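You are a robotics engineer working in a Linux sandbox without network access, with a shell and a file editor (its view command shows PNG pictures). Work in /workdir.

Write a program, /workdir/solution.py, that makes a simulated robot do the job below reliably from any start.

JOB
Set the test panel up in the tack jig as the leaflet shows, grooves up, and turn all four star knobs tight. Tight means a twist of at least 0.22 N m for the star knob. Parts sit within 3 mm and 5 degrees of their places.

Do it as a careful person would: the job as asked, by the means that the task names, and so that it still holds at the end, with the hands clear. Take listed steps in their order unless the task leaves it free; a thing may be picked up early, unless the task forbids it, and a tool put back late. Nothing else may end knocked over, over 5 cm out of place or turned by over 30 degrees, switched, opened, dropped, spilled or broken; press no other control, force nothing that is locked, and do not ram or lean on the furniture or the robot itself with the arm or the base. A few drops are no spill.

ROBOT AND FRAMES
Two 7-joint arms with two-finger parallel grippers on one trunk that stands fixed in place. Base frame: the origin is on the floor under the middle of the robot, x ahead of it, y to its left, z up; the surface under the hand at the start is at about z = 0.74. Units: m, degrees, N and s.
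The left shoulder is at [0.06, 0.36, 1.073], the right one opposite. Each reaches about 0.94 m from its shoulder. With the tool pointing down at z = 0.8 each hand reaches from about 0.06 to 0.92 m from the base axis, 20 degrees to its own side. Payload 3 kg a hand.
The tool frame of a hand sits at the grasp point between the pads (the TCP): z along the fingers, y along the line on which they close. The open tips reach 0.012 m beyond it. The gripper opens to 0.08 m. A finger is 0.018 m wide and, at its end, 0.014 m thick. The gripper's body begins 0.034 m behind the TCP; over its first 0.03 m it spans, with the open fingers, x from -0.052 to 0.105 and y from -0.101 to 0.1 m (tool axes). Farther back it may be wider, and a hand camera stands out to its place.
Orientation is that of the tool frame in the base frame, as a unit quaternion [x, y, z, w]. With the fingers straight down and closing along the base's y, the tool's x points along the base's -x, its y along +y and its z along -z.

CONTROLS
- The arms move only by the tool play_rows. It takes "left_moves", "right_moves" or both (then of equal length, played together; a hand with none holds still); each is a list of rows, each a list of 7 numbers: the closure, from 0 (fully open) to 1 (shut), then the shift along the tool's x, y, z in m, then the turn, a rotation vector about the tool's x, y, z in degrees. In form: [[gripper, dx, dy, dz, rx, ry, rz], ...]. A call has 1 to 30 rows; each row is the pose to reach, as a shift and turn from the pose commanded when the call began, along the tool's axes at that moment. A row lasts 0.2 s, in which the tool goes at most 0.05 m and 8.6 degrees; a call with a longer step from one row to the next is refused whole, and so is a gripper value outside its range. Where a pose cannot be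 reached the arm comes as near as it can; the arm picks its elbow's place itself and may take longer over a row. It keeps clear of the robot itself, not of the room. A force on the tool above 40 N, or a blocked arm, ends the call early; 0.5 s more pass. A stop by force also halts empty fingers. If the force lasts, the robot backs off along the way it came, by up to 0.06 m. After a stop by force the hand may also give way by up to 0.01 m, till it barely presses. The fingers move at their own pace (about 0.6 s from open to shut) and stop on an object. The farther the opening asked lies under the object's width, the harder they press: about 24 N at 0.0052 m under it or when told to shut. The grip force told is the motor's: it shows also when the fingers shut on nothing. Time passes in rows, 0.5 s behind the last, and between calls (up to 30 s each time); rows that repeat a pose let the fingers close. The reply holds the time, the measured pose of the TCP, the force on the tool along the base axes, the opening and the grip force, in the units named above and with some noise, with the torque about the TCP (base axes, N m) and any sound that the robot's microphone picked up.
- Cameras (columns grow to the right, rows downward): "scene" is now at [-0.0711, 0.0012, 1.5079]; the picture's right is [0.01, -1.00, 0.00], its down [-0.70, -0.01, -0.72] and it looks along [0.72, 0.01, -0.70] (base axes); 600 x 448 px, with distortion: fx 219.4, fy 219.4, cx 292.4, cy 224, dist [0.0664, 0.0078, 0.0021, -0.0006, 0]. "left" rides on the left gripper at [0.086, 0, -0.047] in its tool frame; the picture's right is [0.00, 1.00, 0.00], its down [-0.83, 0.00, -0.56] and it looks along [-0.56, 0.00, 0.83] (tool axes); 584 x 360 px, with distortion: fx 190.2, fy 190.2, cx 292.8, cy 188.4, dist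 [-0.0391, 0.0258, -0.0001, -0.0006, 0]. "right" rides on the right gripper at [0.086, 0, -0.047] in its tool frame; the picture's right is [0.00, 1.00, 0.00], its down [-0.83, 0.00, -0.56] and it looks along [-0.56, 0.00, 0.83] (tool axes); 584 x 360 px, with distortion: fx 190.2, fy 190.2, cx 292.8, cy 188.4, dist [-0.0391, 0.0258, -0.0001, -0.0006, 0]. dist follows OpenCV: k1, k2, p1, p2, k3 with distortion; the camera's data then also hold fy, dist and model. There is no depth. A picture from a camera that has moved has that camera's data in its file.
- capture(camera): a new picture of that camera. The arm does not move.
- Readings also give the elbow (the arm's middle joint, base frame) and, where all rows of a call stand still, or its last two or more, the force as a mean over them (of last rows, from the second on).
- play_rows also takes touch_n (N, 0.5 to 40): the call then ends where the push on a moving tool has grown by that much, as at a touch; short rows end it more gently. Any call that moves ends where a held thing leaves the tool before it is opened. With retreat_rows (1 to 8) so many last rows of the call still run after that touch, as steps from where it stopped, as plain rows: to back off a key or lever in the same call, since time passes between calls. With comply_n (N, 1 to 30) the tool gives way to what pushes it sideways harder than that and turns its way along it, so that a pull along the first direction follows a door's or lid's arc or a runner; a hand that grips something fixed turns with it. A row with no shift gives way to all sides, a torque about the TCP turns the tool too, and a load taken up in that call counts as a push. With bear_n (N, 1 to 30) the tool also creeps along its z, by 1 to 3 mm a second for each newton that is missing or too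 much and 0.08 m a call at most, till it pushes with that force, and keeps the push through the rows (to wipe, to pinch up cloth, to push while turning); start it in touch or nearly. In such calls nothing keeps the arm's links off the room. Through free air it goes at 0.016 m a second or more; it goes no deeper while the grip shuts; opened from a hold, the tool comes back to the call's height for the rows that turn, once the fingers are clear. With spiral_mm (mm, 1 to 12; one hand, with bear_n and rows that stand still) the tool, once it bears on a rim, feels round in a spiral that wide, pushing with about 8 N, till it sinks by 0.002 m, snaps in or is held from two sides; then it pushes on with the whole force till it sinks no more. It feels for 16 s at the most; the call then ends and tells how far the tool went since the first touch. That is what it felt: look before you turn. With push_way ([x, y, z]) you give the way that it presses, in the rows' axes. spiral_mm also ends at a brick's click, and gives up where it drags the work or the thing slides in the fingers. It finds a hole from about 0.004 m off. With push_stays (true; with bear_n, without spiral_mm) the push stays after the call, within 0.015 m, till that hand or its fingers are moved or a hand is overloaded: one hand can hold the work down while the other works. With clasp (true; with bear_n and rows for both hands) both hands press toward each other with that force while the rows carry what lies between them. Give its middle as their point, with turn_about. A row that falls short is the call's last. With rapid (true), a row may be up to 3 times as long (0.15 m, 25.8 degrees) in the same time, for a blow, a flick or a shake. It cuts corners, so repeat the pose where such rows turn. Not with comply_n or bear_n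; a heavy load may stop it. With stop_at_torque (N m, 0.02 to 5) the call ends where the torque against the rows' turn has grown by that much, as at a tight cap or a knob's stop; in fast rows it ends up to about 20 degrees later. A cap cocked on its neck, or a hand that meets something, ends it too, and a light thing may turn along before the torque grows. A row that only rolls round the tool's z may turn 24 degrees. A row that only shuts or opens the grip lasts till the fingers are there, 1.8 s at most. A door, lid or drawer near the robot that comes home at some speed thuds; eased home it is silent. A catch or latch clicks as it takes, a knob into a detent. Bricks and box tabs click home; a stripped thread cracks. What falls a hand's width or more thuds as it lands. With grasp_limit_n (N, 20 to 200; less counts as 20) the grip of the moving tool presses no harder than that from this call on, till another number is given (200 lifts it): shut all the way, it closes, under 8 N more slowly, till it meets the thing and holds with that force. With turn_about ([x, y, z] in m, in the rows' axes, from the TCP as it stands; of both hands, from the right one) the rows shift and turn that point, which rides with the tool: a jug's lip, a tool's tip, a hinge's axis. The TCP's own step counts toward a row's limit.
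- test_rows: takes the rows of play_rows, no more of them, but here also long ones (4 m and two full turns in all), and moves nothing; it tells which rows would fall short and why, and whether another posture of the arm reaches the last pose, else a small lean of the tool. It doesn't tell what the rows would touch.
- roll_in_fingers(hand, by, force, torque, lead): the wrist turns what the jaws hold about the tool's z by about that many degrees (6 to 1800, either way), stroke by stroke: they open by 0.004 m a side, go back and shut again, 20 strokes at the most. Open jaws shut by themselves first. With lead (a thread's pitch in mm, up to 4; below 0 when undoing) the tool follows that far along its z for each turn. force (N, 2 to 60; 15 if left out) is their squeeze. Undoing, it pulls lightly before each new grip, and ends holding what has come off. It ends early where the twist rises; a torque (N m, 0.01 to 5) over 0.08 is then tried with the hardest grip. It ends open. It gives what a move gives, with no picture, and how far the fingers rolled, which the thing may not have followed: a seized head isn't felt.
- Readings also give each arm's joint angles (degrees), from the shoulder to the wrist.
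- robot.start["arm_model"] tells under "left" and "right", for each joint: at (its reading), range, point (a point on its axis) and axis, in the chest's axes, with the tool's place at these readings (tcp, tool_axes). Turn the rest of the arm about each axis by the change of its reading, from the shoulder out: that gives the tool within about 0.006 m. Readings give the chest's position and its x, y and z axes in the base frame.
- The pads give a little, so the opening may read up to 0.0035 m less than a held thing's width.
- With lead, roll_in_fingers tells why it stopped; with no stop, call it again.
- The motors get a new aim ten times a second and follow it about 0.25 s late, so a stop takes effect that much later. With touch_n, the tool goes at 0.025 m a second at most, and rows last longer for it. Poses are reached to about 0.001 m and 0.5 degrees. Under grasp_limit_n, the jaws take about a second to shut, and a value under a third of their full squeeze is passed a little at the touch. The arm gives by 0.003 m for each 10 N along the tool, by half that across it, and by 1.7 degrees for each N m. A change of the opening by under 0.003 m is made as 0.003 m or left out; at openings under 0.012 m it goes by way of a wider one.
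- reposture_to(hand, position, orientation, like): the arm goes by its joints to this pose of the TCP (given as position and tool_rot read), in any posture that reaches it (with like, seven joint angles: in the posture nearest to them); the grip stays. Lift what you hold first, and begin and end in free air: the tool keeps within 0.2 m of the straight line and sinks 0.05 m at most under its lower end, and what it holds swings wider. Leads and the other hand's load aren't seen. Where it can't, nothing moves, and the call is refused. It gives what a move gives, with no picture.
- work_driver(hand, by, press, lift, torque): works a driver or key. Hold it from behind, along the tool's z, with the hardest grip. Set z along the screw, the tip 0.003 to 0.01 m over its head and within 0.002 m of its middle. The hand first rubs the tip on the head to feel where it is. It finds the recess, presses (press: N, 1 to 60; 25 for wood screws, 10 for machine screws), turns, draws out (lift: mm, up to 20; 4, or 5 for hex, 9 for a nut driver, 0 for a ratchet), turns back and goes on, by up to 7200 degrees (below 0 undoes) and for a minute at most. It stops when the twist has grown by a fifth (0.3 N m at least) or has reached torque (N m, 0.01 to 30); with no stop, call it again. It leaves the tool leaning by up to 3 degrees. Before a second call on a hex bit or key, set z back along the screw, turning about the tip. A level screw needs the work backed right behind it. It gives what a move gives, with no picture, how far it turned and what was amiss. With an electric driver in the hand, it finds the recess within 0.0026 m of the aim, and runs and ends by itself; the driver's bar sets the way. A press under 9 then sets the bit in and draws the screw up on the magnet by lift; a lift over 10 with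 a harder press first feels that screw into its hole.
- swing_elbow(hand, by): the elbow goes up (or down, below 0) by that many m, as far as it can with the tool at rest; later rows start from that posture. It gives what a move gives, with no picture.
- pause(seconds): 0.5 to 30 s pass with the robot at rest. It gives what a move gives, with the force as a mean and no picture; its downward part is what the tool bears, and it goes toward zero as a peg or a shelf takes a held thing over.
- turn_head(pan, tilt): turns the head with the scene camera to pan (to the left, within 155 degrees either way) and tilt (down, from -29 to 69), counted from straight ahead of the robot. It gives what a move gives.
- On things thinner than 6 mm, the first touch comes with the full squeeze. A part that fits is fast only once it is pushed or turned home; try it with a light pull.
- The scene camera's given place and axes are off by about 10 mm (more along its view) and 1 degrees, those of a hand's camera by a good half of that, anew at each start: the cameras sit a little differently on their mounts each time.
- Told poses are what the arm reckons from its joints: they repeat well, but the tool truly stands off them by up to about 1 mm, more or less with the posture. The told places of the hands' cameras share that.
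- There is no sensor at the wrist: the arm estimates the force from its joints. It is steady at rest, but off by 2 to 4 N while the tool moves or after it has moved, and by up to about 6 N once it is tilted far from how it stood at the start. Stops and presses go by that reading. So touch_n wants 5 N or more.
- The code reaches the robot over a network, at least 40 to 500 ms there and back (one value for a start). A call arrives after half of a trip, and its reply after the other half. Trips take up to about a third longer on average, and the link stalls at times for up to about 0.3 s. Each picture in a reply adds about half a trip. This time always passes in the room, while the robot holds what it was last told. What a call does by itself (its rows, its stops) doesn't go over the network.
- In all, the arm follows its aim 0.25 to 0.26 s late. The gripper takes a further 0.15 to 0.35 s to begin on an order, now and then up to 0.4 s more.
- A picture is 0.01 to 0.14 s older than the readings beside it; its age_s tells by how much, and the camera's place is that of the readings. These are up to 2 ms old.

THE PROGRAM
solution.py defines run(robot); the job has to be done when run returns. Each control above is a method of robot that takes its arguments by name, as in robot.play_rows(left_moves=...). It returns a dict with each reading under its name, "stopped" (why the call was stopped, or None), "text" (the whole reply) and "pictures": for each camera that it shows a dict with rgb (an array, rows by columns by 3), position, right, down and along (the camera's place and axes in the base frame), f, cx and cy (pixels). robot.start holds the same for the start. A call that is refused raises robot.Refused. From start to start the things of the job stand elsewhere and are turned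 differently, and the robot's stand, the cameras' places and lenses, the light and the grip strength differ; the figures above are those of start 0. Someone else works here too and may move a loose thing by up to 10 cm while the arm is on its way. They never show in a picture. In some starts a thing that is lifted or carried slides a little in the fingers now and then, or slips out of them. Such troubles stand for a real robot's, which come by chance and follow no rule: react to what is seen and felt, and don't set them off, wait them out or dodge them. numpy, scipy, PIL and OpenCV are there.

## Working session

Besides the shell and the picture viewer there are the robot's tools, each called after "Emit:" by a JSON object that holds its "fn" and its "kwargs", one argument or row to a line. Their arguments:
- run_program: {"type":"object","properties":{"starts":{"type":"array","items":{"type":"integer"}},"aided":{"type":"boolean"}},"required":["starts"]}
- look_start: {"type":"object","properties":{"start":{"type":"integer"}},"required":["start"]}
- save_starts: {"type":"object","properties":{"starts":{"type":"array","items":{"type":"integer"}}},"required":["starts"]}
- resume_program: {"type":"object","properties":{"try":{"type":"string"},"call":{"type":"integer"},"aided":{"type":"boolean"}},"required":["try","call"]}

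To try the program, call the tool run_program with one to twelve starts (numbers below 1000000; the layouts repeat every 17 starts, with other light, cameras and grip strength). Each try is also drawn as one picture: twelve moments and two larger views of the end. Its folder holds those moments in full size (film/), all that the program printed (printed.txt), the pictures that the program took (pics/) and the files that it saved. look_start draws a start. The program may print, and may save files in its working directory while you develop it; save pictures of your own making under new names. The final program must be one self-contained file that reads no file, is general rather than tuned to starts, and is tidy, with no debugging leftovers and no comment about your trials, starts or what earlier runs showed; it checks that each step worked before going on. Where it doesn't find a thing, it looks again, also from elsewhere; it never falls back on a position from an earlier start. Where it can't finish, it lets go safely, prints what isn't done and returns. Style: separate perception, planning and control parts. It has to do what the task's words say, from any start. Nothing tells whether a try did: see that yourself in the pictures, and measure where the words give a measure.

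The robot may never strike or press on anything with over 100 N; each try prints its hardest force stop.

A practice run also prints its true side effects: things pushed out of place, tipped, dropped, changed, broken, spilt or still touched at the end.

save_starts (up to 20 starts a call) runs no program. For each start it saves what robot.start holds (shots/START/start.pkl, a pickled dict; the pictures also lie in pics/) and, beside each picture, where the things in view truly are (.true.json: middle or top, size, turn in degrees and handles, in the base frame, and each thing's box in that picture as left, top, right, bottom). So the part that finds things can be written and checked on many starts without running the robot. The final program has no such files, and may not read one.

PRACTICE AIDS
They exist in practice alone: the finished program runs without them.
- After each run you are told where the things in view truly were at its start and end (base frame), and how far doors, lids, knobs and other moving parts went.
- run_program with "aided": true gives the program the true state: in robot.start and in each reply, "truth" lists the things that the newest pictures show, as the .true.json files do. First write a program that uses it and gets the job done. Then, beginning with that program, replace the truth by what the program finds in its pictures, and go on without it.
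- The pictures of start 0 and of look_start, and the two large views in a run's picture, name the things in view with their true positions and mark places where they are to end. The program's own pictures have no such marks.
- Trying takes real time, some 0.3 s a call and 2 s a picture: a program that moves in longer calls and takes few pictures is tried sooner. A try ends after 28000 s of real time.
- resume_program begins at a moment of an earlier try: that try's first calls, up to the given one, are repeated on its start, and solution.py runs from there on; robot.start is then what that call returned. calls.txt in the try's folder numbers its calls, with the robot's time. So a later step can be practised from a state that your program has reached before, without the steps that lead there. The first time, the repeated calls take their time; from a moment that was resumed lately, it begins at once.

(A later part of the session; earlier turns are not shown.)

```bash
cd /workdir/dev; cat src/60_arm.py src/65_scout.py
```

```text
# ======================================================================
# Control: the arms
# ======================================================================

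NOMINAL_TABLE_Z = 0.74


class Setback(Exception):
    """A step didn't work out and has to be planned anew."""


class Arm:
    """Plays tool paths, given as poses in the base frame, and keeps the latest readings."""

    def __init__(self, robot, side):
        self.robot, self.side, self.reach = robot, side, Reach(robot.start, side)
        self.camera = None
        self.load, self.held = None, None
        self.read(robot.start)
        self.aim = self.pose
        self.closure = 1 - min(self.opening / MAX_OPENING, 1.0)
        self.easy_posture = robot.start[side + "_joint angles"]

    def read(self, reply):
        """Take in a reply. `load` is the part in the hand, and `held` is its pose in the tool's frame."""
        self.pose = reading_pose(reply, self.side)
        self.torque = np.array(reply[self.side + "_torque"], float)
        self.opening = float(reply[self.side + "_opening"])
        self.is_wound_up = np.abs(reply[self.side + "_joint angles"][:3]).max() > 75
        self.stopped = reply.get("stopped") or ""
        if self.load:
            self.load.pose = self.pose @ self.held
            if self.opening < 0.006 or "left the tool" in self.stopped:
                name, self.load, self.aim = self.load.kind.name, None, self.pose
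                raise Setback(f"the {name} slipped out of the fingers")

    def call(self, control, **arguments):
        try:
            reply = getattr(self.robot, control)(**arguments)
        except self.robot.Refused as refusal:
            raise Setback(f"the {self.side} arm refused a move: {refusal}") from None
        self.read(reply)
        return reply

    def first_look(self, table_z):
        """A picture at rest, which also tells where the camera is said to sit and what the table top looks like."""
        picture = self.robot.capture(camera=self.side)["pictures"][self.side]
        self.camera = HandCamera(self.pose.inv() @ camera_pose(picture))
        view = View(picture, self.camera, self.opening)
        spots = np.stack(np.meshgrid(np.arange(0.58, 0.92, 0.01), np.arange(-0.5, 0.5, 0.01), [table_z]),
                         -1).reshape(-1, 3)
        self.camera.table_tone = np.median(view.sample(view.project(spots[view.shows(spots)]), view.tone), axis=0)
        return view

    def look(self):
        picture = self.robot.capture(camera=self.side)["pictures"][self.side]
        return View(picture, self.camera, self.opening)

    def play(self, poses, free=True, **options):
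        """Go through the poses, one to a row; tells whether all rows ran. Not free, the tool may be touching something."""
        poses = list(poses)
        while poses:
            count = 1
            while count < min(len(poses), 30) and self.aim.angle_to(poses[count]) < 150:
                count += 1
            steps = [self.aim.inv() @ pose for pose in poses[:count]]
            rows = [[self.closure, *step.p.tolist(), *Rotation.from_matrix(step.R).as_rotvec(degrees=True).tolist()]
                    for step in steps]
            self.call("play_rows", **{self.side + "_moves": rows}, **options)
            self.aim, poses = poses[count - 1], poses[count:]
            astray = np.linalg.norm(self.aim.p - self.pose.p) > (0.005 if free and not poses else 0.012)
            if self.stopped or astray or self.aim.angle_to(self.pose) > 4:
                self.aim = self.pose
                return False
            if free:
                self.aim = self.aim.toward(self.pose, 0.3)
        return True

    def move(self, *goals, step=0.04, rest=1, **options):
        """Go to each goal in turn along straight lines, and rest at the last."""
        poses, start = [], self.aim
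        for goal in goals:
            poses += self.reach.between(start, goal, step)
            start = goal
        return self.play(poses + [start] * rest, **options)

    def rise(self, by, rest=0):
        self.move(self.reach.drawn_in(self.aim.raised(by), self.reach.LEAST_SPARE - 0.002), step=0.02, rest=rest)

    def lower(self, tool, force=7, beyond=0.004):
        """Go down to the tool pose, or a little beyond, till something is touched; gives how far above it that was."""
        self.move(tool.raised(-beyond), step=0.003, rest=0, touch_n=force, free=False)
        return self.pose.p[2] - tool.p[2]

    def press(self, poses, force, **options):
        """Go through the poses while bearing down with this force."""
        self.play(poses, free=False, bear_n=force, push_way=(-UP @ self.aim.R).tolist(), **options)
        self.aim = self.pose

    def intend_opening(self, opening):
        """Have the fingers go to this opening during the next move."""
        self.closure = float(np.clip(1 - opening / MAX_OPENING, 0, 1))

    def set_opening(self, opening):
        self.intend_opening(opening)
        self.play([self.aim] * 2)

    def let_go(self, opening):
        self.load, self.aim = None, self.pose
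        self.set_opening(opening)
        self.rise(0.06, rest=2)

    def lay_down(self, table_z):
        """Lower the load onto whatever lies under it, and let it go."""
        self.lower(self.aim.raised(table_z - self.load.pose(self.load.kind.model.corners)[:, 2].min()))
        self.let_go(self.opening + 0.012)

    def roll(self, degrees, **options):
        """Turn what is between the fingers stroke by stroke; gives the degrees rolled, and ends with the fingers open."""
        reply = self.call("roll_in_fingers", hand=self.side, by=min(degrees, 1800), force=15, **options)
        self.aim = self.pose
        self.intend_opening(self.opening)
        return abs(reply.get("fingers rolled") or 0.0)

    def unwind(self, pose):
        """Go to a pose in free air by the joints, into a posture like the one at the start."""
        self.call("reposture_to", hand=self.side, position=pose.p.tolist(),
                  orientation=Rotation.from_matrix(pose.R).as_quat().tolist(), like=list(self.easy_posture))
        self.aim = self.pose


class Crew:
    """The two arms over the bench: one works while the other waits aside."""

    def __init__(self, robot):
        self.arms = {side: Arm(robot, side) for side in ("left", "right")}
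        self.busy = set(self.arms)
        self.bench = None

    def use(self, side):
        """The arm on this side, with the other one out of its way."""
        for other in self.busy - {side}:
            self.park(self.arms[other])
        self.busy.add(side)
        return self.arms[side]

    @staticmethod
    def waiting_pose(arm):
        return hand_pose((0.64, arm.reach.sign * 0.54, NOMINAL_TABLE_Z + 0.19))

    def park(self, arm):
        arm.intend_opening(MAX_OPENING)
        self.travel(arm, self.waiting_pose(arm))
        if arm.is_wound_up:
            arm.unwind(self.waiting_pose(arm).raised(0.04))
        self.busy.discard(arm.side)

    def stand_down(self):
        """Leave both hands empty and clear of the bench."""
        for arm in [self.arms[side] for side in sorted(self.busy)]:
            with suppress(Setback):
                if arm.load:
                    arm.lay_down(self.bench.table_z)
            with suppress(Setback):
                self.park(arm)

    def travel(self, arm, goal):
        """Up, over whatever lies in the way, and down to the goal. A load is carried low and gently."""
        for attempt in range(2 if arm.load else 3):
            if attempt == 2:
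                arm.rise(max(NOMINAL_TABLE_Z + 0.27 - arm.pose.p[2], 0.01), rest=2)
                arm.unwind(self.waiting_pose(arm).raised(0.04))
            if arm.move(*self.way(arm, goal, 0.02 * (attempt > 0)), goal, step=0.025 if arm.load else 0.04, rest=2):
                return
            note('  SHORT', arm.stopped, M(goal.p - arm.pose.p), round(goal.angle_to(arm.pose)))
        arm.reach.failed.append(goal)
        raise Setback(f"the {arm.side} arm didn't get where it was to go")

    def way(self, arm, goal, extra):
        """Waypoints that keep the hand and its load clear of all that is known, and well clear while something is missing."""
        if not self.bench:
            return []
        bench, body = self.bench, gripper_model(round(arm.opening, 2)).cloud[::3]
        if not arm.load:
            return bench.obstacles().route(arm.reach, arm.aim, goal, body, extra + (0.055 if bench.missing else 0.02))
        body = np.vstack([body[body[:, 2] > -0.11], arm.held(arm.load.kind.model.cloud[::2])])
        detours = bench.detours(arm.load.kind, arm.aim.p, goal.p)
        return bench.obstacles(arm.load).route(arm.reach, arm.aim, goal, body, extra + 0.012, detours, bench.peril)

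    def picture_from(self, arm, pose):
        self.travel(arm, pose)
        return arm.look()

    def pictures_from(self, arm, poses):
        """Pictures from those of the poses that the arm gets to."""
        views = []
        for pose in poses:
            with suppress(Setback):
                views.append(self.picture_from(arm, pose))
        return views
# ======================================================================
# Control: looking for things
# ======================================================================

PARTS = {BACKING: 2, TAB: 4, MIDDLE: 1, SILL: 2, PIN: 4, CLAMP: 2, KNOB: 4, RACK: 1}


class Scout:
    """Moves the hands' cameras about and keeps the bench up to date with what they show."""

    def __init__(self, crew):
        self.crew = crew
        self.bench = None
        self.jig_for = {}

    def get_bearings(self):
        """Find the jig, fit each hand's camera to it, and find the parts. `jig_for` is the jig as each arm reckons it."""
        views, rough = [], None
        for x, y, height, lean in ((0.62, 0.27, 0.28, -15), (0.70, 0.20, 0.24, -5), (0.60, 0.36, 0.32, -20)):
            for arm in self.crew.arms.values():
                arm.move(hand_pose((x, arm.reach.sign * y, NOMINAL_TABLE_Z + height), 0, lean), rest=2)
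                views.append(arm.look() if arm.camera else arm.first_look(NOMINAL_TABLE_Z))
            rough = find_jig(views, NOMINAL_TABLE_Z)
            if rough:
                break
        else:
            raise Setback("the jig wasn't found")
        for side in self.crew.arms:
            arm = self.crew.use(side)
            rough = self.jig_for[side] = self.measure_jig(arm, rough)
            stands = ((0.78, 0.36, -90, -5), (0.80, 0.30, 0, 0), (0.64, 0.30, 0, -15))
            views += self.crew.pictures_from(arm, [hand_pose((x, arm.reach.sign * y, rough.p[2] + 0.17),
                                                             arm.reach.sign * yaw, lean)
                                                   for x, y, yaw, lean in stands])
        jig = self.jig_for["left"].toward(self.jig_for["right"], 0.5)
        top = TopView(views, (0.45, -0.62), (1.05, 0.62))
        reaches = {side: arm.reach for side, arm in self.crew.arms.items()}
        bench = self.bench = self.crew.bench = Bench(reaches, jig, top.table_outline(jig.p[2] - PLATE_THICKNESS))
        bench.loose = find_parts(top, bench.table_z, PARTS, [bench.jig])
        for kind, count in PARTS.items():
            found = [thing for thing in bench.loose if thing.kind is kind]
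            bench.missing += [Thing(kind, found[0].pose if found else jig) for _ in range(count - len(found))]

    def measure_jig(self, arm, rough):
        """Pictures of the jig from several sides, and from more if those don't agree."""
        s, views = arm.reach.sign, []
        for stands in ((((-0.03, 0, 0.13), 0, 0), ((-0.07, 0, 0.125), 0, 20), ((-0.02, s * 0.03, 0.135), -90, 0),
                        ((-0.04, s * 0.05, 0.14), -180, 0)),
                       (((-0.04, 0, 0.16), -135, 0), ((-0.04, s * 0.02, 0.16), -45, 5),
                        ((-0.03, s * 0.03, 0.15), 45, 0))):
            views += self.crew.pictures_from(arm, [hand_pose(rough.p + offset, s * yaw, lean)
                                                   for offset, yaw, lean in stands])
            jig = calibrate(views, rough) if len(views) > 2 else None
            if jig:
                return jig
        raise Setback(f"the {arm.side} camera's pictures of the jig don't agree")

    def look_round(self, point, side=None):
        """Pictures of a place from several sides, beginning at the side that the hand is nearest to."""
        arm = self.crew.use(side or self.bench.nearest_side(point))
        arm.intend_opening(MAX_OPENING)
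        poses = self.bench.viewpoints(arm.side, point)
        if poses and arm.reach.turning(arm.aim, poses[0]) > arm.reach.turning(arm.aim, poses[-1]):
            poses.reverse()
        return self.crew.pictures_from(arm, poses)

    def sight(self, arm, thing, tool):
        """Look at a loose part from just above before it is touched; it is a setback if it or a neighbour has moved."""
        bench, view = self.bench, self.crew.picture_from(arm, tool)
        gone = [other for other in bench.loose if not other.sure and is_gone(other, view, bench.bodies(other))]
        if thing.is_upright:
            seen = refit(thing.kind, thing.pose, [view], bench.bodies(thing))
            note(' sight', round(seen.score, 2), D(thing.pose.inv() @ seen.pose), truth_near(thing.kind, seen.pose))
            pose = Pose(seen.pose.p, thing.pose.R) if thing.kind is PIN else seen.pose
            if seen.score > 0.3 and thing.distance_to(pose) < 0.005:
                thing.pose, gone = pose, [other for other in gone if other is not thing]
            elif not thing.sure:
                gone.append(thing)
        for other in gone:
            bench.doubt(other)
        if gone:
            raise Setback(f"the {gone[-1].kind.name} isn't where it was")

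    def sits_right(self, slot, views):
        """Whether these pictures, all from one hand, show the slot's part in its place."""
        thing = self.bench.fitted[slot]
        side = next(side for side, arm in self.crew.arms.items() if arm.camera is views[0].camera)
        expected = self.jig_for[side] @ self.bench.jig.pose.inv() @ thing.pose
        others = self.bench.bodies(thing)
        seen = (best_fit((KNOB,), expected, views, others) if slot.kind is KNOB
                else fit_upright(slot.kind, expected, views, others, False))
        off = expected.inv() @ seen.pose
        note(' sits', slot, len(views), round(seen.score, 2), D(off), truth_near(slot.kind, Pose.flat(.755, .05, .76) @ slot.place))
        least_score, most_off = (0.4, 0.0027) if len(views) > 1 else (0.45 if slot.kind is PIN else 0.55, 0.0023)
        return (seen.score > least_score and np.linalg.norm(off.p) < most_off
                and (slot.kind in (PIN, KNOB) or abs(off.yaw) < 5)
                and not perched(slot.kind, expected, views, others))

    def confirm(self, arm, slot, one_look_may_do):
        """See that a part that has just been let go sits in its slot: from here if that leaves no doubt, else from all round."""
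        if not (one_look_may_do and self.sits_right(slot, [arm.look()])):
            views = self.look_round(self.bench.jig.pose(slot.place.p), arm.side)
            if not (views and self.sits_right(slot, views)):
                raise Setback(f"{slot} doesn't sit right")

    def review_fitted(self, views):
        """Check the fitted parts that these pictures show well; one that doesn't sit right is booked as missing."""
        bench = self.bench
        for slot, thing in list(bench.fitted.items()):
            if not thing.sure and is_in_sight(thing, views, bench.bodies(thing)) and not self.sits_right(slot, views):
                bench.doubt(thing)

    def inspect(self, spot):
        """Check the fitted parts round this spot of the jig."""
        self.review_fitted(self.look_round(self.bench.jig.pose(spot)))

    def review_loose(self, views):
        """Bring the loose things that these pictures show well up to date; one that has gone is booked as missing."""
        bench = self.bench
        for thing in list(bench.loose):
            others = bench.bodies(thing)
            if sum(is_gone(thing, view, others) for view in views) >= 2:
                bench.doubt(thing)
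            elif thing.is_upright and not thing.sure and is_in_sight(thing, views, others):
                seen = refit(thing.kind, thing.pose, views, others)
                note('  review', thing.kind.name, round(seen.score, 2), D(thing.pose.inv() @ seen.pose))
                if seen.score > 0.3:
                    thing.pose = seen.pose
                else:
                    bench.doubt(thing)

    def search(self):
        """Look for the missing things where they last were, then all over the table; those not found are given up.

        The fitted parts in the pictures are checked last, since a thing that is still missing may lie on them.
        """
        bench, visited, unchecked = self.bench, [], []
        while bench.missing:
            places = [thing.centre for thing in bench.missing]
            places += sorted(bench.search_places(), key=lambda place: np.linalg.norm(place - places[0]))
            place = next((place for place in places
                          if all(np.linalg.norm((place - other)[:2]) > 0.05 for other in visited)), None)
            if place is None:
                print("Not found:", ", ".join(thing.kind.name for thing in bench.missing))
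                bench.missing = []
                return
            visited.append(place)
            unchecked.append((self.look_round(place), place))
            self.pick_out_all(*unchecked[-1])
            while unchecked and not bench.missing:
                views, place = unchecked.pop()
                self.review_fitted(views)
                if bench.missing:
                    self.pick_out_all(views, place)

    def pick_out_all(self, views, place):
        """Book the missing things that lie about this place, each after a look from close by."""
        bench = self.bench
        self.review_loose(views)
        for lost in sorted(bench.missing, key=lambda thing: -thing.kind.model.radius):
            found = self.pick_out(lost, views, place, 0.2)
            if found.score > 0.05 and (found.score < 0.2 or np.linalg.norm((found.centre - place)[:2]) > 0.05):
                first, closer = found, self.look_round(found.centre)
                self.review_loose(closer)
                found = self.pick_out(first, closer, first.centre, 0.04)
                found.score += 0.04 * (found.distance_to(first.pose) < 0.004)
            if found.score > 0.14:
                found.sure = True
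                bench.forget(lost)
                bench.enter(found)

    def pick_out(self, lost, views, place, radius):
        """The likeliest such thing that the pictures show within this radius of the place, at an open slot or anywhere."""
        bench, kind, area = self.bench, lost.kind, self.bench.area(place, radius)
        if not (views and len(area)):
            return Thing(kind, lost.pose)
        slots = [bench.jig.pose @ slot.place for slot in bench.open_slots() if slot.kind is kind]
        slots = [pose for pose in slots if np.linalg.norm((pose.p - place)[:2]) < radius]
        found = find_seated(kind, views, bench.bodies(), slots)
        if not found:
            hints = [lost.pose, *slots] if np.linalg.norm(lost.centre - place) < 0.2 else slots
            found = identify(kind, views, bench.things(), bench.table_z, area, hints)
            found.score *= bench.covers(found.centre)
        note(' search' if radius > 0.1 else '  closer', kind.name, M(place), 'at', M(found.centre), round(found.pose.tilt), round(found.score, 2), truth_near(found.kind, found.pose))
        return found
```

```bash
cd /workdir/dev; cat src/70_work.py
```

```text
# ======================================================================
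# Control: handling the parts
# ======================================================================

PITCH = 0.00125
PROOF_TWIST = 0.5
SEATED = 0.0012
MOST_SLIDE = 0.0085
LEEWAY = {TAB: 0.0025, BACKING: 0.0025, KNOB: 0.0015}
NUDGES = mm((0, 0, 0), (0, 1.3, 0), (0, -1.3, 0), (1.3, 0, 0), (-1.3, 0, 0), (0, 2.6, 0), (0, -2.6, 0))


class Handler:
    """Carries out planned moves. Each raises a Setback where a check fails, with the hand empty and clear."""

    def __init__(self, crew, scout):
        self.crew, self.scout, self.bench = crew, scout, scout.bench

    def carry_out(self, move):
        arm = self.crew.use(move.side)
        try:
            if isinstance(move, Drag):
                self.drag(arm, move)
            elif move.slot:
                self.fit(arm, move)
            else:
                self.take(arm, move)
                self.set_down(arm, move.leave, move.slack)
        except Setback:
            self.bench.doubt(move.thing)
            if arm.load:
                self.put_aside(arm, move)
                if move.slot:
                    self.scout.inspect(move.slot.place.p)
            else:
                arm.rise(0.04)
            raise

    def put_aside(self, arm, move):
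        """Get rid of the load safely: on a free spot, else where it was taken, else on what lies under it."""
        for stand in self.bench.lay_by(move):
            with suppress(Setback):
                if arm.load:
                    self.set_down(arm, stand)
        with suppress(Setback):
            if arm.load:
                arm.lay_down(self.bench.table_z)
        arm.rise(0.02)

    def take(self, arm, move):
        """Grip the part, see that it is between the pads as planned, and lift it."""
        thing, bench = move.thing, self.bench
        thing.pose = thing.pose if move.slack else move.take.part
        arm.intend_opening(move.take.opening)
        self.scout.sight(arm, thing, move.take.tool.raised(HOVER))
        tool = move.take.tool if move.slack else thing.pose @ move.grip.tool
        try:
            arm.move(tool.raised(0.04), rest=0)
            is_down = arm.move(tool, step=0.01, touch_n=12) or arm.move(tool, step=0.003, touch_n=12)
            if not is_down and np.linalg.norm(arm.pose.p - tool.p) > move.slack:
                raise Setback(f"the fingers didn't get down beside the {thing.kind.name}")
            arm.set_opening(0.0)
            if (not max(move.grip.width - 0.005 - move.slack, 0.007) < arm.opening < move.grip.width
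                    + 0.003 + move.slack):
                raise Setback(f"the grip missed the {thing.kind.name}")
            planned = move.grip.tool.inv()
            held = Pose((arm.pose.inv() @ tool @ planned).p * (1, 0, 1) + planned.p * (0, 1, 0), planned.R)
            thing.pose = arm.pose @ held
            if thing.kind.is_long and not thing.sure and not end_shows(thing, arm.look(), bench.bodies(thing)):
                raise Setback(f"the {thing.kind.name} isn't between the pads as it should be")
        except Setback:
            arm.reach.failed.append(tool)
            arm.let_go(move.take.opening)
            raise
        arm.load, arm.held, thing.sure = thing, held, False
        arm.move(arm.aim.raised(0.02), step=0.01, rest=0)

    def look_at_load(self, arm):
        """Take a picture and correct the load's pose in the hand by it."""
        view = arm.look()
        note_held(arm.held)
        arm.held = find_held(arm.load.kind, arm.held, view, self.bench.things(arm.load), self.bench.table_z)
        note(' held', D(arm.held @ HELD[0].inv()), truth_near(arm.load.kind, view.tool @ arm.held), 'open', arm.opening)
        return view

    def set_down(self, arm, stand, slack=0.0):
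        """Put the load on the table. Unless it is surely left upright, it has to be looked for again."""
        thing, hover = arm.load, 0.022 if stand.part.p[2] > self.bench.table_z + 0.001 else 0.012
        self.crew.travel(arm, (stand.part @ arm.held.inv()).raised(hover + slack))
        self.look_at_load(arm)
        tool = stand.part @ arm.held.inv()
        short = arm.lower(tool, beyond=0.016)
        if short > 0.002:
            short = arm.lower(tool, 12)
        if short > 0.005 and thing.kind is PIN:
            arm.press([arm.aim] * 3, 8, spiral_mm=3)
        note('  set down', M(short))
        pose = Pose((*thing.pose.p[:2], stand.part.p[2]), stand.part.R)
        arm.let_go(stand.opening)
        thing.pose = pose
        if short > 0.003 or slack or not thing.is_upright:
            self.bench.doubt(thing)

    def drag(self, arm, move):
        """Slide a part along under the finger tips, or roll it over; then it has to be looked for again."""
        thing = move.thing
        arm.intend_opening(move.press.width)
        self.scout.sight(arm, thing, (thing.pose @ move.press.tool).raised(0.05))
        tool = thing.pose @ move.press.tool
        arm.move(tool.raised(0.008), rest=0)
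        short = arm.lower(tool, beyond=0.006)
        if short > 0.002:
            short = arm.lower(tool, 12, beyond=0.006)
        if abs(short) > 0.004:
            raise Setback(f"the finger tips didn't meet the top of the {thing.kind.name}")
        way = [arm.aim] * 3
        for shift in move.shifts:
            way += arm.reach.between(way[-1], way[0].shifted(shift), 0.01)
        arm.press(way + way[-1:], move.force)
        thing.pose, thing.sure = thing.pose.shifted((arm.pose.p - tool.p) * (1, 1, 0)), False
        arm.rise(0.05, rest=2)
        if not thing.is_upright:
            self.bench.doubt(thing)
            return
        seen = refit(thing.kind, thing.pose, [arm.look()], self.bench.bodies(thing))
        note(' dragged', round(seen.score, 2), D(thing.pose.inv() @ seen.pose))
        if seen.score < 0.3:
            raise Setback(f"the {thing.kind.name} didn't come along")
        thing.pose = seen.pose

    def fit(self, arm, move):
        """Take a part, bring it into its slot, let go and see that it sits there."""
        slot, bench = move.slot, self.bench
        self.take(arm, move)
        self.insert(arm, move)
        as_planned = arm.pose.p[2] - move.leave.tool.p[2] < LEAST_SLIDE
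        if slot.kind is KNOB:
            self.start_thread(arm)
        arm.let_go(move.leave.opening)
        bench.forget(move.thing)
        move.thing.pose = (bench.jig.pose @ slot.place).raised(0.001 * (slot.kind is KNOB))
        bench.fitted[slot] = move.thing
        self.scout.confirm(arm, slot, as_planned and slot.kind is not BACKING)

    def insert(self, arm, move):
        """Bring the load over its slot and let it down, a little to one side or another if it doesn't go in.

        A sill plank comes down outside its place and is then slid against the middle plank.
        """
        slot, jig = move.slot, self.scout.jig_for[arm.side]
        place = self.bench.jig.pose.inv() @ move.leave.part
        early = place.p[2] - slot.place.p[2]
        depth = slot.entry - early
        over = (jig @ place @ arm.held.inv()).raised(depth + 0.012)
        if slot.kind is PIN:
            over = over.shifted(jig.R @ (np.sign(place.p[0]) * 0.004, 0, 0))
            self.crew.travel(arm, over.raised(0.04))
            arm.move(over, step=0.01, rest=2, touch_n=15)
        else:
            self.crew.travel(arm, over)
        nudge = np.zeros(3)
        for attempt, usual_nudge in enumerate(NUDGES):
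            tool, high_end = self.line_up(arm, move, place)
            nudge = nudge - mm(0, high_end, 0) if attempt and high_end else usual_nudge
            spot = tool.shifted(jig.R @ nudge)
            arm.move(spot.raised(depth + 0.003), step=0.005)
            short = self.seat(arm, spot, move, early)
            if short < LEEWAY.get(slot.kind, 0.003):
                break
            clear = max(depth + 0.004 - short * (not slot.kind.is_long), 0.003)
            arm.move(arm.pose.raised(clear), step=0.005, rest=2, free=False)
            if slot.kind is KNOB and attempt % 3 == 0:
                self.feel_slide(arm, spot.raised(depth))
        else:
            arm.reach.failed.append(tool)
            raise Setback(f"{slot} doesn't go in")
        if slot.kind is SILL:
            home = tool.shifted(jig.R @ (nudge * (0, 1, 0) - slot.place.R @ SILL_ASIDE))
            arm.move(arm.aim.raised(0.0015), Pose((*home.p[:2], arm.aim.p[2] + 0.001), home.R), step=0.001, free=False)
            arm.lower(home)
            note('  slide', M(arm.pose.p - home.p), arm.force)

    def line_up(self, arm, move, place):
        """From a picture over the slot: the tool's pose that brings the load to its place, and which end has swung up (0 for none)."""
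        bench, kind, jig = self.bench, move.slot.kind, self.scout.jig_for[arm.side]
        view = self.look_at_load(arm)
        load = view.tool @ arm.held
        jig = fit_jig(jig, view, bench.bodies(move.thing)[1:] + [(kind.model, load)])
        tool, swing = jig @ place @ arm.held.inv(), arm.held.angle_to(move.grip.tool.inv())
        if abs(arm.opening - move.grip.width + 0.001) > 0.0045 or swing > 12 or swing > 2.5 and not (
                arm.reach.allows(tool) and bench.obstacles(move.thing).clearance(tool, move.leave.opening) > 0):
            raise Setback(f"the {kind.name} has shifted in the fingers")
        lengthwise = jig.R.T @ load.R[:, 1]
        return tool, np.sign(lengthwise[1] * lengthwise[2]) * (abs(lengthwise[2]) > 0.04)

    def feel_slide(self, arm, on_tip):
        """Find how far the knob has slid down in the fingers, by setting the rim of its hub on the stud's tip."""
        height, on_tip = arm.aim.p[2] - on_tip.p[2], on_tip.shifted(on_tip.R[:, 1] * 0.005)
        arm.move(on_tip.raised(height + 0.002), step=0.005)
        slide = arm.lower(on_tip, beyond=0.007)
        note('  felt', M(slide))
        arm.held = arm.held.shifted(-UP @ on_tip.R * slide)
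        arm.move(arm.pose.raised(0.005), step=0.005, rest=2, free=False)

    def seat(self, arm, tool, move, early):
        """Let the load down, push if it stops short, and then feel round for the way in; gives how far short it ends.

        A tab or knob that hangs low in the fingers has to be gripped anew, as it would tip over.
        """
        kind = move.slot.kind
        beyond = 0.002 if kind is PIN and early > 0.001 else 0.004
        short = arm.lower(tool, 7, beyond)
        note('  lower', M(arm.pose.p - tool.p), arm.force)
        if (kind is KNOB or kind is TAB and short > SEATED) and arm.pose.p[2] - move.leave.tool.p[2] > MOST_SLIDE:
            raise Setback(f"the {kind.name} has slid down in the fingers")
        if short > SEATED and kind is not KNOB:
            short = arm.lower(tool, 14, beyond)
            note('  firm', M(arm.pose.p - tool.p), arm.force)
        if short > SEATED and kind in (BACKING, TAB, PIN, CLAMP) and early < 0.001:
            arm.press([arm.aim] * 3, 8, spiral_mm=3)
            short = arm.pose.p[2] - tool.p[2]
            note('  spiral', M(arm.pose.p - tool.p), arm.force, arm.stopped[28:60])
        return short

    def start_thread(self, arm):
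        """Screw the knob that is held on its stud's tip most of the way down, and try it with a light pull."""
        start, arm.load = arm.pose, None
        for _ in range(3):
            self.spin(arm, 1800)
            arm.set_opening(0.0)
            if arm.opening < 0.025:
                arm.let_go(0.05)
                raise Setback("the star knob came off its stud")
            low = arm.aim
            arm.move(low.raised(0.006), step=0.002, touch_n=10, free=False)
            rise = arm.pose.p[2] - low.p[2]
            note('  pull', M(rise), arm.force, arm.opening)
            if rise < 0.004:
                arm.move(low, step=0.002, free=False)
                return
            arm.lower(low, 10, 0.0)
            arm.set_opening(0.046)
            arm.move(Pose(start.p, arm.aim.R))

    def spin(self, arm, degrees):
        """Screw the knob between the fingers down by so many degrees, or till it comes up tight."""
        start, rolled = arm.pose, 0.0
        for _ in range(6):
            rolled += arm.roll(degrees - rolled, torque=0.35, lead=PITCH / MM)
            note('  roll', round(rolled), arm.stopped[:40], M(arm.pose.p - start.p))
            if "nothing" in arm.stopped:
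                return
            tight = "torque asked" in arm.stopped
            arm.move(Pose(start.p - UP * PITCH * rolled / 360, arm.aim.R))
            if tight or degrees - rolled < 20:
                return

    def twist(self, arm, axis):
        """Shut the fingers on the knob, turn it a little further about its stud and give the twist that it bears."""
        idle = arm.torque[2]
        arm.set_opening(0.0)
        for _ in range(16):
            arm.play([arm.aim.turned(UP, -0.8, axis)] * 2, free=False)
            if arm.torque[2] - idle > PROOF_TWIST:
                break
        note('   twist', round(arm.torque[2] - idle, 2), arm.opening)
        return arm.torque[2] - idle

    def tighten(self, slot):
        """Turn a knob that is on its stud till it bears the proof twist; tells whether it did so from the first."""
        bench, knob = self.bench, self.bench.fitted[slot]
        side, stand = bench.knob_stand(slot)
        if stand is None:
            raise Setback(f"no hand gets at {slot}")
        arm, jig = self.crew.use(side), self.scout.jig_for[side]
        tool, axis = jig @ bench.jig.pose.inv() @ stand.tool, jig(slot.place.p)
        for attempt in range(5):
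            arm.intend_opening(stand.opening)
            seen = best_fit((KNOB,), jig @ slot.place, [self.crew.picture_from(arm, tool.raised(0.04))],
                            bench.bodies(knob))
            note('tighten', slot, side, round(seen.score, 2), truth_near(KNOB, seen.pose))
            reached = arm.move(tool.turned(UP, wrap(seen.pose.yaw - stand.part.yaw, 60), axis),
                               step=0.01, rest=2, touch_n=15)
            twist = self.twist(arm, axis) if reached else 0.0
            there, arm.aim = arm.opening > 0.025, arm.pose
            arm.set_opening(stand.opening)
            if reached and there and twist < PROOF_TWIST:
                self.spin(arm, 1080)
            arm.let_go(stand.opening)
            if not there:
                bench.doubt(knob)
                raise Setback(f"{slot} isn't on its stud")
            if twist >= PROOF_TWIST:
                knob.pose = bench.jig.pose @ slot.place
                return attempt == 0
        raise Setback(f"{slot} doesn't come up tight")


# ======================================================================
# Control: the job
# ======================================================================

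MOVES_PER_SLOT = 16


class Job:
    """Works through the leaflet, planning each move from what the bench holds at that moment."""

    def __init__(self, robot):
        self.crew = Crew(robot)
        self.scout = Scout(self.crew)
        self.tight = set()

    def do(self):
        self.scout.get_bearings()
        self.finish()

    def finish(self):
        bench, handler = self.scout.bench, Handler(self.crew, self.scout)
        for _ in range(4):
            self.fill_slots(bench, handler)
            try:
                self.tighten_knobs(bench, handler)
            except Setback as setback:
                print(f"Setback: {setback}")
                note('SETBACK', setback)
                continue
            for end in SIGNS:
                self.scout.inspect((0, end * 0.07, 0))
            if not bench.open_slots():
                return

    def fill_slots(self, bench, handler):
        tries = Counter()
        self.scout.search()
        while bench.open_slots():
            slot = bench.open_slots()[0]
            tries[slot] += 1
            if tries[slot] > MOVES_PER_SLOT:
                raise Setback(f"{slot} couldn't be fitted")
            move = bench.next_move(slot)
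            note(describe(self, slot, move))
            try:
                if move:
                    handler.carry_out(move)
                else:
                    self.look_again(bench, slot, tries)
            except Setback as setback:
                print(f"Setback: {setback}")
                note('SETBACK', setback)
            self.scout.search()
            self.tight.clear()

    def look_again(self, bench, slot, tries):
        """With no move in sight for a slot, have the parts for it looked for afresh."""
        tries[slot] += MOVES_PER_SLOT // 3
        things = [thing for thing in bench.loose if thing.kind is slot.kind or bench.is_astray(thing)]
        for thing in things:
            bench.doubt(thing)
        if not any(thing.kind is slot.kind for thing in things):
            bench.missing.append(Thing(slot.kind, bench.jig.pose))

    def tighten_knobs(self, bench, handler):
        """Go round the knobs till all are found tight, as turning one may ease its fellow."""
        slots = [slot for slot in bench.slots if slot.kind is KNOB]
        for _ in range(4):
            for slot in slots:
                if slot not in self.tight:
                    if not handler.tighten(slot):
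                        self.tight -= {other for other in slots if other.place.p[0] == slot.place.p[0]}
                    self.tight.add(slot)
            slots.reverse()

    def left_undone(self):
        bench = self.scout.bench
        slots = bench.slots if bench else leaflet()
        return ([f"{slot} isn't fitted" for slot in slots if not bench or slot not in bench.fitted]
                + [f"{slot} isn't tight" for slot in slots if slot.kind is KNOB and slot not in self.tight])


def run(robot):
    job = Job(robot)
    try:
        job.do()
    except Exception as error:
        print(f"Giving up: {error}")
    job.crew.stand_down()
    undone = job.left_undone()
    print("Not done: " + "; ".join(undone) if undone else "The panel is set up and all four knobs are tight.")
```

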